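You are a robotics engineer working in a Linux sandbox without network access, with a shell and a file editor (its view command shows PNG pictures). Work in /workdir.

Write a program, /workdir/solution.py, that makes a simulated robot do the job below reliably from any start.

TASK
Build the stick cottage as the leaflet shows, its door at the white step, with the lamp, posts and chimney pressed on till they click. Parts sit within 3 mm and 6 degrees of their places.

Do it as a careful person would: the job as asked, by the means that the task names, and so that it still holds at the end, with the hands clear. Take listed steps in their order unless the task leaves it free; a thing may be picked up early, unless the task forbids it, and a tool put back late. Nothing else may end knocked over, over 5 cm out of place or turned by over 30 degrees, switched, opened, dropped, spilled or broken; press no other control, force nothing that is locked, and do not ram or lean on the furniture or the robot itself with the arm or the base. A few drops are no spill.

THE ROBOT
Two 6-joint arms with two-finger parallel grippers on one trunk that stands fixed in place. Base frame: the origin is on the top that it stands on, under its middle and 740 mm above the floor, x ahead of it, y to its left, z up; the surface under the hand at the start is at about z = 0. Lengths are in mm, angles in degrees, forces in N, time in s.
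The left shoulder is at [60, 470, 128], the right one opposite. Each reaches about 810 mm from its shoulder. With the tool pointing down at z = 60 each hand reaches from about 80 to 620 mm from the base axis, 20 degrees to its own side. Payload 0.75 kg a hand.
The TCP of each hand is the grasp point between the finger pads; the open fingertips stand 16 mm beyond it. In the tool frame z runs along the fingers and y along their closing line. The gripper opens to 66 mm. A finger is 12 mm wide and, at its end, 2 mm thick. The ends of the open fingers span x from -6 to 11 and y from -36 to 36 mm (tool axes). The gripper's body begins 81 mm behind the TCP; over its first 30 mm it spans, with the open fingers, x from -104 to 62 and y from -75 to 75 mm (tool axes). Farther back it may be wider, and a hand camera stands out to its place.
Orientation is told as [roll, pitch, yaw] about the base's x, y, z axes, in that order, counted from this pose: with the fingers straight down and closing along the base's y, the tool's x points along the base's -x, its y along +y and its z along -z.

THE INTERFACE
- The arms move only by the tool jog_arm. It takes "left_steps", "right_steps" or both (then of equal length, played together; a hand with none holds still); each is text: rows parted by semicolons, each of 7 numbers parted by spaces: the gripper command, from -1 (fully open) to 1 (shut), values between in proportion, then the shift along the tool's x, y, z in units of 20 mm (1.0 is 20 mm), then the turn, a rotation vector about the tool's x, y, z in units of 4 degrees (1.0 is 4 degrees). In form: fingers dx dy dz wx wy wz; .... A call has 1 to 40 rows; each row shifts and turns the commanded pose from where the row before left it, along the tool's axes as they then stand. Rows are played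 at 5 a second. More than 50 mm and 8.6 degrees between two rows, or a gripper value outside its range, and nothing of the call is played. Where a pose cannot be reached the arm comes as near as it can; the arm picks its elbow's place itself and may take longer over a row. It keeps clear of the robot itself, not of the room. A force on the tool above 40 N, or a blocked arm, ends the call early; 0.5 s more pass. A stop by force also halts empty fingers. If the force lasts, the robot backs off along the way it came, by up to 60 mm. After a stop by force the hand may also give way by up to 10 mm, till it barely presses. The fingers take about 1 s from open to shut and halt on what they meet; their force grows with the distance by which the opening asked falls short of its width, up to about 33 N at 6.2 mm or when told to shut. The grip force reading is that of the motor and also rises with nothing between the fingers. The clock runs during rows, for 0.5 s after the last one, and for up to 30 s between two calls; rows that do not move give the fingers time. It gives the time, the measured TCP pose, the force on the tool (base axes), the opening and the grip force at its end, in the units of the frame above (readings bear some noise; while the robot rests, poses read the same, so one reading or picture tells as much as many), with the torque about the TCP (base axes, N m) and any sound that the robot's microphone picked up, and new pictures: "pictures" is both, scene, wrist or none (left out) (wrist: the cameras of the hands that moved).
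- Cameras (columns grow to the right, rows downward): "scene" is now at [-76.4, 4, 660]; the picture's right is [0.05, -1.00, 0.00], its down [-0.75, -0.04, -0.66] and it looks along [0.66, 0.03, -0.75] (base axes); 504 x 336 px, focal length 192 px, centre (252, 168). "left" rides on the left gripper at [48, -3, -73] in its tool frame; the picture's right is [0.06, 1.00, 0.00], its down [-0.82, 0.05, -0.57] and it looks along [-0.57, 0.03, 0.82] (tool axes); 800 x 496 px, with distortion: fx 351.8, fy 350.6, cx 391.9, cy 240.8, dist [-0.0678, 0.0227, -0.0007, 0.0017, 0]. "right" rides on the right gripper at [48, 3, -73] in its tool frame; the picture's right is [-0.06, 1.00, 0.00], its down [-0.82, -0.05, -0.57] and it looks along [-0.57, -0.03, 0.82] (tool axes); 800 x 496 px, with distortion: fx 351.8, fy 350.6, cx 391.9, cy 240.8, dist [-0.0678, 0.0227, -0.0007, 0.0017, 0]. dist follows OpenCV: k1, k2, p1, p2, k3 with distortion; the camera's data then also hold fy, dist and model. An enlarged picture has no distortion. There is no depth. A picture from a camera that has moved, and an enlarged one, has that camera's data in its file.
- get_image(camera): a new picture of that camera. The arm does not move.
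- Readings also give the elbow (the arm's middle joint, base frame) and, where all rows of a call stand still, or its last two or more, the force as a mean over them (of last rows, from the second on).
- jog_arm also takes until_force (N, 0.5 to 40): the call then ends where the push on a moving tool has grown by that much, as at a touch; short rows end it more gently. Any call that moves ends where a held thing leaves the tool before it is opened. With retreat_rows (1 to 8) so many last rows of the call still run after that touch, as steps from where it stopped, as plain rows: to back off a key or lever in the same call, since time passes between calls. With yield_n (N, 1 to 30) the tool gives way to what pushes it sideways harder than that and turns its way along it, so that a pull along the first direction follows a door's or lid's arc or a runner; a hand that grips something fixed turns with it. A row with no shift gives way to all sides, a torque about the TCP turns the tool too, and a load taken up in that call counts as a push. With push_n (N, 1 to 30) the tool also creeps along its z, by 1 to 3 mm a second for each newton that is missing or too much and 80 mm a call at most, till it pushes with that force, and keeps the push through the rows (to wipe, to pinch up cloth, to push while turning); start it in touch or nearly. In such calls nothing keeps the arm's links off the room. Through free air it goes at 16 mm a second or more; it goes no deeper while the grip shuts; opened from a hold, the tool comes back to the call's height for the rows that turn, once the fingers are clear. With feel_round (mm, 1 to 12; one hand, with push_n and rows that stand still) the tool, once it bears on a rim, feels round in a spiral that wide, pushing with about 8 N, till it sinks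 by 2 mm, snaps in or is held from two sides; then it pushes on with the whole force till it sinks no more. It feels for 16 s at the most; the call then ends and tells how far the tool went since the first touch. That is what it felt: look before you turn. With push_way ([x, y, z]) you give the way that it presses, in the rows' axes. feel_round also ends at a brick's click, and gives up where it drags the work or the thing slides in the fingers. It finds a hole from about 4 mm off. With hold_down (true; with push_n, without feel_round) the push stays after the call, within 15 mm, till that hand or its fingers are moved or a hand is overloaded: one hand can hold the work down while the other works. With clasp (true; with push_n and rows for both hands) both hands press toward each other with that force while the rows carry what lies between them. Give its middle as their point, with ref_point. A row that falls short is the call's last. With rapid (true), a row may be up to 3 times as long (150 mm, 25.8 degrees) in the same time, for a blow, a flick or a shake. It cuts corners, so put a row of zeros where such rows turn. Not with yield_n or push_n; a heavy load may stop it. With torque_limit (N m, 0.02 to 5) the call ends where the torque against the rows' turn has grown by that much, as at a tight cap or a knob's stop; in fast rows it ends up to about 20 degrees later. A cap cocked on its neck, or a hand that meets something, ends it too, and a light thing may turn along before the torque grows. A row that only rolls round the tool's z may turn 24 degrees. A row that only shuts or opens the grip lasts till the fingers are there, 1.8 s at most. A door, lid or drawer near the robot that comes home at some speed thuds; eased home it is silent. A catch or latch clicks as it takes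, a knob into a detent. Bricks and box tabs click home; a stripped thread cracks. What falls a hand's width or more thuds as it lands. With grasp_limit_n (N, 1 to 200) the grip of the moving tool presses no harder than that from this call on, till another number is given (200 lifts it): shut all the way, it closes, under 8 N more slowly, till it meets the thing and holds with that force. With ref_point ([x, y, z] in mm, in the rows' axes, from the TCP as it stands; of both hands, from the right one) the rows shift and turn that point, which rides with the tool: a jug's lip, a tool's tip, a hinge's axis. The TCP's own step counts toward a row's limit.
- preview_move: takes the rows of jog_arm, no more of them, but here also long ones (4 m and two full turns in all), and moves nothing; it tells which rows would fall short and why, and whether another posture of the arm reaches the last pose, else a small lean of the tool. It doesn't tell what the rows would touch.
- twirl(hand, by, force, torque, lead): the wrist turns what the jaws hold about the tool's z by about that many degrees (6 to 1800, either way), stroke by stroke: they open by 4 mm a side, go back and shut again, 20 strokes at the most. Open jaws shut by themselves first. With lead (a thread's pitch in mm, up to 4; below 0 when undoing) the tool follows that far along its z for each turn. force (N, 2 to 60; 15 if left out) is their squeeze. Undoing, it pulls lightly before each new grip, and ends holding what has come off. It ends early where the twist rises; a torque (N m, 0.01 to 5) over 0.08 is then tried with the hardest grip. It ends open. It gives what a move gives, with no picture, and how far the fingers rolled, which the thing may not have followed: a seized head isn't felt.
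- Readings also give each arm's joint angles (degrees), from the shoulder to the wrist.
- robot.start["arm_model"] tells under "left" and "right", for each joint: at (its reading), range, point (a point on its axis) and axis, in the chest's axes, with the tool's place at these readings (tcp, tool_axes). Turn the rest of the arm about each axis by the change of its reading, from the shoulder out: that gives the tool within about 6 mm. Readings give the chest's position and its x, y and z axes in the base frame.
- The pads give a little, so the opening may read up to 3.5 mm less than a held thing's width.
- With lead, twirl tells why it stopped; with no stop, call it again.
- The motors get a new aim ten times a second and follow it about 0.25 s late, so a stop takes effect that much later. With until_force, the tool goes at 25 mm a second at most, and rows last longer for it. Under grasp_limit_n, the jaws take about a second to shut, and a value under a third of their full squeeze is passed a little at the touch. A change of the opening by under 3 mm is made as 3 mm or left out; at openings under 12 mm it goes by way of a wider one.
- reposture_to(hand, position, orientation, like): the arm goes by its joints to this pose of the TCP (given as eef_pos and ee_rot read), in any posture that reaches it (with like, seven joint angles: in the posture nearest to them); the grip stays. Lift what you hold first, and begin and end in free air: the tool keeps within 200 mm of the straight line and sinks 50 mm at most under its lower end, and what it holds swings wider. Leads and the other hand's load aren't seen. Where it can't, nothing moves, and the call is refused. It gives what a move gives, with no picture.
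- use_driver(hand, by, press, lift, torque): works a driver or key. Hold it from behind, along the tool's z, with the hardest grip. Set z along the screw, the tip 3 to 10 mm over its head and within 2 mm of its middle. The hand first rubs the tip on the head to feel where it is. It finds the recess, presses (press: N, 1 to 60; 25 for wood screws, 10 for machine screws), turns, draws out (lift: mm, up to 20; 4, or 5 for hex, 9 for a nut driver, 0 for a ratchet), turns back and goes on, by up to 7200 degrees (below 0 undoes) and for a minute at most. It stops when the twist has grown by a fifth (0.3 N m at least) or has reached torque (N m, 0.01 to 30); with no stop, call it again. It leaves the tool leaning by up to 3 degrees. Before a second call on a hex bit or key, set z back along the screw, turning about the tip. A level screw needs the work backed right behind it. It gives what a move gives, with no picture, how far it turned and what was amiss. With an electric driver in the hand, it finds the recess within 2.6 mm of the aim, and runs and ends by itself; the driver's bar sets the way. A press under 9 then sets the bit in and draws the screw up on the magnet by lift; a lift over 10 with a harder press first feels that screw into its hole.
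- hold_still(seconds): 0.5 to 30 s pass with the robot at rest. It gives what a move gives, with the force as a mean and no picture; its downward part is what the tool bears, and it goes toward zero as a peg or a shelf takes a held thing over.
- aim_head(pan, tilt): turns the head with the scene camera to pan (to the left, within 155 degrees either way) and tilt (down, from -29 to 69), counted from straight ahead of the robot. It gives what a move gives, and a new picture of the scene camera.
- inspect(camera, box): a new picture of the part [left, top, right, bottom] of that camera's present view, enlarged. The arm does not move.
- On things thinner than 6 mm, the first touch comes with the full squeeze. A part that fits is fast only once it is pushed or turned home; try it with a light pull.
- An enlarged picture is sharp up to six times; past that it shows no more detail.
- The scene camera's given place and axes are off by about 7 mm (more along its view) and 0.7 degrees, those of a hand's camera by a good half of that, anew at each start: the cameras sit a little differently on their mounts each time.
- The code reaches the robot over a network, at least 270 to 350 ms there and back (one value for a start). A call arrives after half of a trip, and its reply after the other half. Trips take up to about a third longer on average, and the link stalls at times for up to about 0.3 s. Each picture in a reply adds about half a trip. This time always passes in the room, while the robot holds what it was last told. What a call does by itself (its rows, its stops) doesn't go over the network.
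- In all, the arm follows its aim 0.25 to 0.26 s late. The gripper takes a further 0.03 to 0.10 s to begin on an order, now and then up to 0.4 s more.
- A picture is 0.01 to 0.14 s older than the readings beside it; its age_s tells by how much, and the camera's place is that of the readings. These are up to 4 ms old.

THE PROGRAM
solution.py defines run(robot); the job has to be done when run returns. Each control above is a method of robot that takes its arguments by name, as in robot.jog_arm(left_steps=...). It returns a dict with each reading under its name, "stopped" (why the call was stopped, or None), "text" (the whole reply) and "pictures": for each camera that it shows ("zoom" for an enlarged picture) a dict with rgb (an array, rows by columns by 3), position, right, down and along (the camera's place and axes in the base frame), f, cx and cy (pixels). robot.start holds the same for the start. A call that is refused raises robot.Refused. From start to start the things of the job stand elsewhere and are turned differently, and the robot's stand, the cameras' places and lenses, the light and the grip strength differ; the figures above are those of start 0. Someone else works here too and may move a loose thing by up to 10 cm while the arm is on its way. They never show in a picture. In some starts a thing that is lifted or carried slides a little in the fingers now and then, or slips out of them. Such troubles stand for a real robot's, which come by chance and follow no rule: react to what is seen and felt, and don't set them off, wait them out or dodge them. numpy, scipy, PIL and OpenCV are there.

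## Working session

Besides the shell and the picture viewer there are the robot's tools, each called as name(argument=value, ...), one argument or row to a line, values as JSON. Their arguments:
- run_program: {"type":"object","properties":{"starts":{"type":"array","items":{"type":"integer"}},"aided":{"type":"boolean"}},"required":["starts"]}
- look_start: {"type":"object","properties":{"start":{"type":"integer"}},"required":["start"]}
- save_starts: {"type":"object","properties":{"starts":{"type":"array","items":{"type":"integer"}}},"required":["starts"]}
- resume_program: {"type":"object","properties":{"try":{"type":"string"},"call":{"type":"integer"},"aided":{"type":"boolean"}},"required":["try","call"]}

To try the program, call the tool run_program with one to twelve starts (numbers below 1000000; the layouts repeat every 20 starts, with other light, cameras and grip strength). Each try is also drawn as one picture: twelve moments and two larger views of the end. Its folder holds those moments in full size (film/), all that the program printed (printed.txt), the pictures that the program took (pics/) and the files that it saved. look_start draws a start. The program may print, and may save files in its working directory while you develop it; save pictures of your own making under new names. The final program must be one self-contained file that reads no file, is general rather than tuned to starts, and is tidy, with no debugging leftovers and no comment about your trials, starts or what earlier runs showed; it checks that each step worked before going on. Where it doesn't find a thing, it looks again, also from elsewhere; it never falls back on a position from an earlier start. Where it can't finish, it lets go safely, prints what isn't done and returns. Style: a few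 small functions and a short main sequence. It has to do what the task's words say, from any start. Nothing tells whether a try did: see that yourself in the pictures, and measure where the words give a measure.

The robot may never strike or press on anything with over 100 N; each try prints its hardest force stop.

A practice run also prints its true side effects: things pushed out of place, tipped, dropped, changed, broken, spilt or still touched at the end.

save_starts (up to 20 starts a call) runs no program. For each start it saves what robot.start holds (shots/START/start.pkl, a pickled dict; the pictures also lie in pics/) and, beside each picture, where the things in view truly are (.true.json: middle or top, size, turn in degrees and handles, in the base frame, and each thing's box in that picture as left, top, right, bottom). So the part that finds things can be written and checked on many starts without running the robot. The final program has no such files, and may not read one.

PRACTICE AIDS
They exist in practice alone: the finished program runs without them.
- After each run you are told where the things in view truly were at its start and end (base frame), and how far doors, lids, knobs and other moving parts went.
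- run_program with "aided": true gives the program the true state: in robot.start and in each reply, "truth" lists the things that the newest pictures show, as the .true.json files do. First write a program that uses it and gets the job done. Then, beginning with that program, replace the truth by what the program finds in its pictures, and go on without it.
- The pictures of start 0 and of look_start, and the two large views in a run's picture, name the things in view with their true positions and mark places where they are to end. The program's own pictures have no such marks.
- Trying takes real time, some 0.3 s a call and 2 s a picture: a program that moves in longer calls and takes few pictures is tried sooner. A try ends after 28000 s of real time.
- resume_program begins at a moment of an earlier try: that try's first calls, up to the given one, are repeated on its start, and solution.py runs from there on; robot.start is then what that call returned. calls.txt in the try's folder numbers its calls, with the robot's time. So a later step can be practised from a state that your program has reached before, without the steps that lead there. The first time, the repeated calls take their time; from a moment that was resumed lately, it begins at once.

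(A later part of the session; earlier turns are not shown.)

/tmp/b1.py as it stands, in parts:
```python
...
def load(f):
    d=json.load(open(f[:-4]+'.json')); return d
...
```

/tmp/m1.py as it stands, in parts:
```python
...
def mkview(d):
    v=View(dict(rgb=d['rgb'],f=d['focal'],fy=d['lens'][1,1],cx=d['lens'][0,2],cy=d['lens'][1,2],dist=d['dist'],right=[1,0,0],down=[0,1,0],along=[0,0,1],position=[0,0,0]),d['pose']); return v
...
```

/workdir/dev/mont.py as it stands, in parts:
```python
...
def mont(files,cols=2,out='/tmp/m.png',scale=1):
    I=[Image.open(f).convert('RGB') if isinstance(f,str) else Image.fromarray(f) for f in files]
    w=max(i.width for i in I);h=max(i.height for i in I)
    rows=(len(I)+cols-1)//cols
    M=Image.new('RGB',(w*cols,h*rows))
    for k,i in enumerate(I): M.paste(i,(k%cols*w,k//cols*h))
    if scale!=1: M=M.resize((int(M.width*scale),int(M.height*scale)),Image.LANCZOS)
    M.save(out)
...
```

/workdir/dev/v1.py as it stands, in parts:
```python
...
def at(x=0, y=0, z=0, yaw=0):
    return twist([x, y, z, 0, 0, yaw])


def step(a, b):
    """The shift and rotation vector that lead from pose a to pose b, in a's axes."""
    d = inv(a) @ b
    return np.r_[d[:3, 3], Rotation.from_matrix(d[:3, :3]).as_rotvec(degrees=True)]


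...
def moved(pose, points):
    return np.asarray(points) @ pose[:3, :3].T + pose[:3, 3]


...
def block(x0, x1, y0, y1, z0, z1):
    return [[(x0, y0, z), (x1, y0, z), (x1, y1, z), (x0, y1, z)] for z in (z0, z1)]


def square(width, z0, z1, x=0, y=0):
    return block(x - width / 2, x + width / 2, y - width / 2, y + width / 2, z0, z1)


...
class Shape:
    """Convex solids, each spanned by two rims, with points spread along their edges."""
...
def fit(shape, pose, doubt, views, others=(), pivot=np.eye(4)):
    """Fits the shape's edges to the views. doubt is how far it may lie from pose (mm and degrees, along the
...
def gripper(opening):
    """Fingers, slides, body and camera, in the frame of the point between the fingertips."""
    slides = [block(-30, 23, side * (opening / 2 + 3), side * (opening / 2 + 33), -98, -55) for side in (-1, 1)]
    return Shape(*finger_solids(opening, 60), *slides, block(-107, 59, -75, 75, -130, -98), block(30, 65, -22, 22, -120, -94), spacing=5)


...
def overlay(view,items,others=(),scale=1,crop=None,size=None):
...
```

```bash
cd /workdir; cat dev/e3.py; echo ------; cat dev/e4.py; echo -----; cat dev/e5.py; ls runs; ls shots | head -30; ls start0/pics; cat dev/mont.py
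```

```text
K=np.array([43,265,227,10.4,37.1,10.4])
def raw(h,aims,**o):
    P=[h.chain.forward(a)[0]@inv(TIP) for a in aims]; h.play([step(a,b) for a,b in zip(P,P[1:])],**o)
def run(robot):
    np.set_printoptions(precision=2)
    S=Site(robot); h=S.hands['left']; h.grip(0)
    for lean,yaw in ((0,0),(25,0),(25,-90)):
        G=grasp((-110,0,19),0,yaw,lean)
        S.travel(h,at(z=30)@G); h.look(); h.go(at(z=4)@G,pace=5); h.go(at(z=-2)@G,pace=2); state('touch',h)
        q0=h.angles.copy(); a0=q0-SAG; J=h.chain.forward(q0)[1]*180/np.pi; per=np.degrees(-J[2]/1000/K); p0=h.pose; f=0; print('per N',per)
        for g in (5,10,15,20,25,30,15,0):
            raw(h,[a0+per*t for t in np.r_[np.linspace(f,g,5),g,g]]); f=g
            print(g,h.reply['stopped'],'F',h.reply['left_contact_force'],'T',h.reply['left_torque'],'dq',h.angles-q0,'dp',h.pose[:3,3]-p0[:3,3])
            if g==25: b=h.bias.copy(); pp=h.pose; h.look(); print('   seen',h.pose[:3,3]-p0[:3,3],step(pp,h.pose)[3:]); h.bias=b
        h.go(at(z=30)@G)
    # repeatability of closed cycles
    rng=np.random.default_rng(0); foot=np.array([0,0,56.])
    for place,lean,yaw in (((-110,0,100),0,0),((0,-45,120),20,-90)):
        G=grasp(place,0,yaw,lean); S.travel(h,at(z=20)@G); h.go(G); fo=moved(inv(G),G[:3,3]-[0,0,56])
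        a0=h.angles-SAG; J=h.chain.forward(a0)[1]; up=np.linalg.solve(J,[0,0,1,0,0,0.]); print('up',up)
        side=np.array([1,0,0,0,0,1.]); sideb=np.array([1,0,0,1,0,1.])
        def cyc(U,W,n,m,p):
            t=np.linspace(1,0,n+1)[1:]; s=np.r_[np.linspace(1,0,m+1)[1:],np.zeros(n-m)]
            return [U*.5,U+W*.5,U+W,U+W]+[U*a**p+W*b**p for a,b in zip(t,s)]+[0*U]*2
        pats={'vert':cyc(up*15,0*side,8,8,1),'side':cyc(up*15,1.5*side,8,5,1),'sideease':cyc(up*15,1.5*side,10,8,1.6),'sideb':cyc(up*15,1.5*sideb,10,6,1.3),'fast':cyc(up*20,2*side,5,3,1)}
        a=a0.copy()
        for name,pat in pats.items():
            E=[]
            for k in range(9):
                o=np.linalg.solve(J,np.r_[rng.normal(0,.8,3),0,0,0]); 
                raw(h,[a]+[a0+o+d for d in pat]); a=a0+o
                E.append(moved(h.read,fo)-moved(h.chain.forward(a)[0],fo))
            E=np.array(E[1:]); print(name,'mean',E.mean(0),'sd',E.std(0),'diff sd',np.diff(E,axis=0).std(0)/1.41,'trend',np.diff(E,axis=0).mean(0))
        h.go(at(z=30)@G)
------
K=np.array([43,265,227,45,37.1,10.4])
def raw(h,aims,**o):
    P=[h.chain.forward(a)[0]@inv(TIP) for a in aims]; h.play([step(a,b) for a,b in zip(P,P[1:])],**o)
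def pick(S,h,part,yaw):
    G=grasp(part.point,part.reach,yaw,0); h.grip(min(66,part.width+20)); top=part.shape.corners[:,2].max()-G[2,3]
    S.travel(h,at(z=top+18)@part.pose@G); h.look(); h.go(at(z=top+2)@part.pose@G); h.go(part.pose@G,pace=10); h.look(); h.grip(0); state('closed',h); h.look(); held=inv(h.pose)@part.pose; print(step(inv(G),held))
    h.go(at(z=20)@h.pose,pace=10); return held
def show(S,h,o,part,held,places,name,r):
    for i,P in enumerate(places):
        S.travel(h,P@inv(held),part,held); v=h.look(); state('show',h)
        w=View(S.robot.get_image(camera=o.name)['pictures'][o.name]); w.pose=o.pose@o.eye; P=h.pose@held
        z=zoom(S.robot,o.name,w,moved(P,[0,0,r/2]),r); snap(f'{name}{i}',z.rgb.astype(np.uint8))
        LOG.append(dict(name=name,P=P,z=z,v=v,h=h.pose,w=h.width))
def run(robot):
    np.set_printoptions(precision=2)
    S=Site(robot); h=L=S.hands['left']; R=S.hands['right']; h.grip(0); rng=np.random.default_rng(0); data=[]
    for lean,yaw in ():
        G=grasp((-110,0,19),0,yaw,lean)
        S.travel(h,at(z=30)@G); h.look(); h.go(at(z=4)@G,pace=5); h.go(at(z=-2)@G,pace=2)
        a0=h.angles-SAG; J=h.chain.forward(h.angles)[1]*180/np.pi; per=np.degrees(-J[2]/1000/K); a=a0
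        for k in range(16):
            b=a0+per*rng.uniform(12,22)+(k>0)*rng.uniform(-1,1,6)*[1.5,0,0,2,1.5,3]
            raw(h,[a+(b-a)*t for t in (0,.33,.66,1,1,1,1)]); a=b
            if h.reply['stopped']: print('stop'); break
            J=h.chain.forward(h.angles)[1]*180/np.pi; F=np.array(h.reply['left_contact_force']); M=np.array(h.reply['left_torque'])+np.cross(-h.read[:3,:3]@TIP[:3,3]/1000,F)
            data.append((lean,yaw,a-h.angles,-(J[:3].T@F/1000+J[3:].T@M)))
        else: raw(h,[a+(a0-a)*t for t in (0,.33,.66,1,1)])
        h.go(at(z=30)@G)
    pickle.dump(data,open('k.pkl','wb'))
    S.travel(L,at(0,200,200)@DOWN)
    S.travel(R,grasp((0,-110,150),0,90,55)); R.look(); state('observer',R)
    for k,name,r in ((5,'plain',50),):
        part=S.parts[k]; held=pick(S,L,part,0)
        show(S,L,R,part,held,[at(0,40,185,0),at(0,40,185,-35)],name,r)
        S.travel(L,at(z=20)@part.pose@inv(held),part,held); L.go(at(z=1)@part.pose@inv(held),pace=4); state('back',L); L.grip(36); L.go(at(z=60)@L.pose)
    S.travel(R,at(0,-200,200)@DOWN); S.travel(L,grasp((0,110,160),0,-90,55)); L.look(); state('observer',L)
    for k,name,r,yaw in ((9,'roof',70,90),(10,'chimney',20,0),(0,'lamp',28,0)):
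        part=S.parts[k]; held=pick(S,R,part,yaw)
        show(S,R,L,part,held,[at(0,-80,230,0),at(-30,-80,230,-60),at(0,-70,165,0),at(0,-70,165,-90)][:4 if k==9 else 3],name,r)
        S.travel(R,at(z=20)@part.pose@inv(held),part,held); R.go(at(z=0)@part.pose@inv(held),pace=4); R.grip(min(66,part.width+20)); R.go(at(z=60)@R.pose)
    for l in LOG:
        for k in 'zv': l[k]={**l[k].__dict__,'slopes':None,'blue':None,'rgb':l[k].rgb.astype(np.uint8)}
    pickle.dump(LOG,open('log.pkl','wb'))
-----
def run(robot):
    S=Site(robot); rng=np.random.default_rng(3); D=[]
    for n,s in (('left',1),('right',-1)):
        h=S.hands[n]; k=0
        while k<16:
            lean=rng.choice([0,0,15,30,45]); yaw=rng.choice([0,-90*s,-45*s,90*s*(lean==0)]); G=grasp((rng.uniform(-90,60),s*rng.uniform(-45,300),rng.uniform(125,170)),0,yaw,lean)
            if S.elbow(h,G)<30: continue
            try: S.travel(h,G)
            except Trouble: continue
            k+=1; v=h.look(S.things()); D.append(dict(h=n,q=h.angles,read=h.read,cam=v.pose,camread=v.read,found=v.found,eye=h.eye,base=h.base,lean=lean,yaw=yaw))
        S.travel(h,at(0,280*s,200)@DOWN)
    pickle.dump((D,{k:v for k,v in robot.start.items() if k!='pictures'}),open('log.pkl','wb'))
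002_start1
003_start0
004_start0
005_start0
006_start0
006_start1
006_start5
007_start5
008_start5
009_start5
010_start5
011_start5
012_start5
013_start5
014_start5
015_start19
015_start3
015_start5
016_start5
0
1
10
11
12
13
14
15
16
17
18
19
2
3
4
5
6
7
8
9
000_left.json
000_left.png
000_right.json
000_right.png
000_scene.json
000_scene.png
import sys,numpy as np
from PIL import Image
def mont(files,cols=2,out='/tmp/m.png',scale=1):
    I=[Image.open(f).convert('RGB') if isinstance(f,str) else Image.fromarray(f) for f in files]
    w=max(i.width for i in I);h=max(i.height for i in I)
    rows=(len(I)+cols-1)//cols
    M=Image.new('RGB',(w*cols,h*rows))
    for k,i in enumerate(I): M.paste(i,(k%cols*w,k//cols*h))
    if scale!=1: M=M.resize((int(M.width*scale),int(M.height*scale)),Image.LANCZOS)
    M.save(out)
if __name__=='__main__': mont(sys.argv[3:],int(sys.argv[2]),sys.argv[1])
```

View /workdir/start0/pics/000_scene.png

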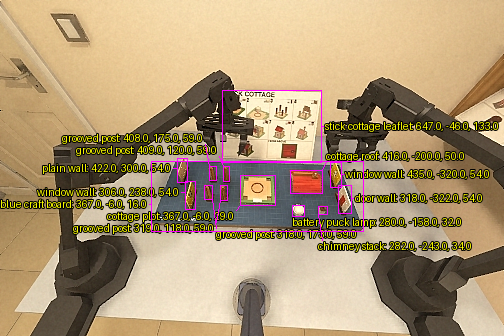

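```bash
cd /workdir; cat /tmp/m1.py | head -30; ./py - <<'E'
import json,glob,numpy as np
np.set_printoptions(precision=1,suppress=True,linewidth=200)
d=json.load(open(glob.glob('shots/3/pics/*scene*.true.json')[0]))
print(type(d)); 
for t in (d if isinstance(d,list) else d.get('things',d)): print(t)
E
```

```text
from v1 import *; import pickle
from mont import mont
L=pickle.load(open('runs/016_start5/log.pkl','rb'))
def mkview(d):
    v=View(dict(rgb=d['rgb'],f=d['focal'],fy=d['lens'][1,1],cx=d['lens'][0,2],cy=d['lens'][1,2],dist=d['dist'],right=[1,0,0],down=[0,1,0],along=[0,0,1],position=[0,0,0]),d['pose']); return v
def on(v,P,px,axis,val):
    T=inv(P)@v.pose; w=v.rays([px])[0]@T[:3,:3].T; e=T[:3,3]; return (e+w*(val-e[axis])/w[axis]).round(1)
if __name__=='__main__':
  R=[l for l in L if l['name']=='roof']; O=[]
  for l in R[2:]:
    v=mkview(l['z']); O.append(overlay(v,[(ROOF,l['P'])]))
  v=mkview(R[3]['z']); P=R[3]['P']; print((inv(P)@v.pose)[:3,3])
  for n,px,ax,val in (('fin top +y',(1385-800,843-499),0,-3),('fin base +y',(1387-800,789-499),0,-3),('fin top -y',(1123-800,832-499),0,-3),('seat',(1034-800,795-499),0,-12),('seat',(1122-800,797-499),0,-12),('seatlow',(1034-800,755-499),0,-12),('peg',(1066-800,826-499),0,-3.5),('peg',(1092-800,826-499),0,-3.5),('peg top',(1078-800,830-499),0,-2.3),('eave end',(1448-800,668-499),0,-51),('eave',(1200-800,644-499),0,-55.5),('ridge end',(1398-800,783-499),0,-4)):
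    print(n,on(v,P,px,ax,val))
  v=mkview(R[2]['z']); P=R[2]['P']; print((inv(P)@v.pose)[:3,3])
  for n,px,ax,val in (('gable corner',(641,653-499),1,52),('gable apex',(392,800-499),1,52),('gable base',(300,641-499),1,52),('eave outer',(646,659-499),1,52),('fin',(378,874-499),1,52),('fin',(405,874-499),1,52),('plug',(563,645-499),1,33),('plug',(400,616-499),1,40)):
    print(n,on(v,P,px,ax,val))
  for l in R[:1]+R[2:3]+[l for l in L if l['name']=='lamp'][2:]+[l for l in L if l['name']=='chimney'][2:]:
    v=mkview(l['v']); O.append(overlay(v,[({'roof':ROOF,'lamp':LAMP,'chimney':CHIMNEY}[l['name']],l['P'])]))
  mont(O,2,'/tmp/a.png')
<class 'dict'>
{'name': 'cottage plot', 'centre': [364.0, -70.0, 29.0], 'size': [132.0, 132.0, 19.0], 'yaw': -90.0, 'tilt': 0, 'foot_top_z': [19.0, 38.0], 'box': [210, 132, 260, 176]}
{'name': 'plain wall', 'centre': [426.0, 235.0, 54.0], 'size': [81.0, 4.0, 70.0], 'yaw': 0.0, 'tilt': 0, 'foot_top_z': [19.0, 89.0], 'box': [124, 134, 134, 167]}
{'name': 'window wall', 'centre': [309.0, 175.0, 54.0], 'size': [81.0, 4.0, 70.0], 'yaw': 0.0, 'tilt': 0, 'foot_top_z': [19.0, 89.0], 'box': [146, 162, 156, 197]}
{'name': 'window wall', 'centre': [426.0, -385.0, 54.0], 'size': [81.0, 4.0, 70.0], 'yaw': 0.0, 'tilt': 0, 'foot_top_z': [19.0, 89.0], 'box': [315, 98, 330, 128]}
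{'name': 'door wall', 'centre': [309.0, -385.0, 54.0], 'size': [81.0, 4.0, 70.0], 'yaw': 0.0, 'tilt': 0, 'foot_top_z': [19.0, 89.0], 'box': [329, 124, 347, 156]}
{'name': 'cottage roof', 'centre': [409.0, -265.0, 50.0], 'size': [110.0, 112.0, 61.0], 'yaw': -90.0, 'tilt': 0, 'foot_top_z': [19.0, 80.0], 'box': [267, 115, 310, 146]}
{'name': 'battery puck lamp', 'centre': [274.0, -220.0, 32.0], 'size': [40.0, 40.0, 26.0], 'yaw': -90.0, 'tilt': 0, 'foot_top_z': [19.0, 45.0], 'box': [282, 159, 296, 173]}
{'name': 'grooved post', 'centre': [319.0, 55.0, 59.0], 'size': [16.0, 16.0, 80.0], 'yaw': -90.0, 'tilt': 0, 'foot_top_z': [19.0, 99.0], 'box': [188, 157, 199, 176]}
{'name': 'grooved post', 'centre': [409.0, 55.0, 59.0], 'size': [16.0, 16.0, 80.0], 'yaw': -90.0, 'tilt': 0, 'foot_top_z': [19.0, 99.0], 'box': [184, 132, 195, 152]}
{'name': 'grooved post', 'centre': [319.0, 110.0, 59.0], 'size': [16.0, 16.0, 80.0], 'yaw': -90.0, 'tilt': 0, 'foot_top_z': [19.0, 99.0], 'box': [167, 161, 180, 180]}
{'name': 'grooved post', 'centre': [409.0, 110.0, 59.0], 'size': [16.0, 16.0, 80.0], 'yaw': -90.0, 'tilt': 0, 'foot_top_z': [19.0, 99.0], 'box': [165, 140, 177, 155]}
{'name': 'chimney stack', 'centre': [274.0, -305.0, 34.0], 'size': [21.0, 21.0, 30.0], 'yaw': -90.0, 'tilt': 0, 'foot_top_z': [19.0, 49.0], 'box': [311, 153, 321, 164]}
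{'name': 'blue craft board', 'centre': [364.0, -70.0, 16.0], 'size': [740.0, 300.0, 31.0], 'yaw': -90.0, 'tilt': 0, 'foot_top_z': [0.0, 31.0], 'box': [109, 102, 363, 229]}
{'name': 'stick cottage leaflet', 'centre': [643.0, -95.0, 133.0], 'size': [420.0, 193.0, 265.0], 'yaw': -88.0, 'tilt': 0, 'foot_top_z': [0.0, 265.0], 'box': [143, 9, 286, 128]}
```

```bash
cd /workdir; ./py - <<'E'
import json,glob,numpy as np
from v1 import *
A={}
for s in range(20):
    d=json.load(open(glob.glob(f'shots/{s}/pics/*scene*.true.json')[0])); T=d['things']
    b=[t for t in T if 'board' in t['name']][0]; B=at(*b['centre'][:2],0,b['yaw']+90)
    for t in T:
        p=moved(inv(B),t['centre']); key=(t['name'],round(p[0]/40),round(p[1]/35)) if 'leaf' not in t['name'] else 'leaf'
        A.setdefault(key,[]).append([*p,t['yaw']-b['yaw']])
for k,v in A.items(): v=np.array(v); print(k,len(v),v.min(0),v.max(0))
E
cat > /tmp/m2.py <<'E'
from m1 import *
R2=Shape([[(-55.5, y, 7), (55.5, y, 7), (0, y, 45)] for y in (-54, 54)], block(-3, 3, -18.5, 54, 43, 60.5), square(24, 36, 50.5, 0, -31), square(7, 50, 60, 0, -31), square(80,0,7))
O=[]
for l in [l for l in L if l['name']=='roof'][2:]:
    v=mkview(l['z']); w=mkview(l['v']); P,s=fit(R2,l['P'],[1,1,1,1,1,1],[v,w],[(gripper(5),l['h'])]); print(step(l['P'],P),s); O+=[overlay(v,[(R2,P)]),overlay(w,[(R2,P)],[(gripper(5),l['h'])])]
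mont(O,2,'/tmp/a.png')
E
PYTHONPATH=$PYTHONPATH:/tmp ./py /tmp/m2.py
```

```text
('cottage plot', 0, 0) 20 [-0. -0. 29.  0.] [ 0.  0. 29.  0.]
('plain wall', 2, 9) 20 [ 60.33 304.92  54.    90.  ] [ 64.33 305.    54.    90.  ]
('window wall', -1, 7) 20 [-56.75 244.03  54.    90.  ] [-53.73 245.03  54.    90.  ]
('window wall', 2, -9) 19 [  61.51 -315.17   54.     90.  ] [  64.51 -315.     54.     90.  ]
('door wall', -1, -9) 20 [ -57.51 -316.13   54.     90.  ] [ -52.53 -315.     54.     90.  ]
('cottage roof', 1, -6) 20 [  43.59 -195.81   50.      0.  ] [  46.61 -194.83   50.      0.  ]
('battery puck lamp', -2, -4) 20 [ -91.62 -151.48   32.      0.  ] [ -88.66 -149.42   32.      0.  ]
('grooved post', -1, 4) 20 [-46.  124.8  59.    0. ] [-44.83 125.    59.     0.  ]
('grooved post', 1, 4) 20 [ 44.   124.23  59.     0.  ] [ 45.18 125.25  59.     0.  ]
('grooved post', -1, 5) 20 [-46.   178.83  59.     0.  ] [-43.87 180.    59.     0.  ]
('grooved post', 1, 5) 20 [ 44.   179.22  59.     0.  ] [ 46.13 180.26  59.     0.  ]
('chimney stack', -2, -7) 20 [ -92.11 -236.     34.      0.  ] [ -88.12 -234.43   34.      0.  ]
('blue craft board', 0, 0) 20 [-0. -0. 16.  0.] [ 0.  0. 16.  0.]
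leaf 20 [266. -98. 133.  -3.] [285.  98. 133.   4.]
('window wall', 1, -9) 1 [  59.51 -315.09   54.     90.  ] [  59.51 -315.09   54.     90.  ]
[-2.55  1.01 -0.25  1.1   1.87  0.38] 0.4611727416798732
[ 0.64 -0.16  0.62  0.09 -1.29  0.16] 0.4758771929824561
```

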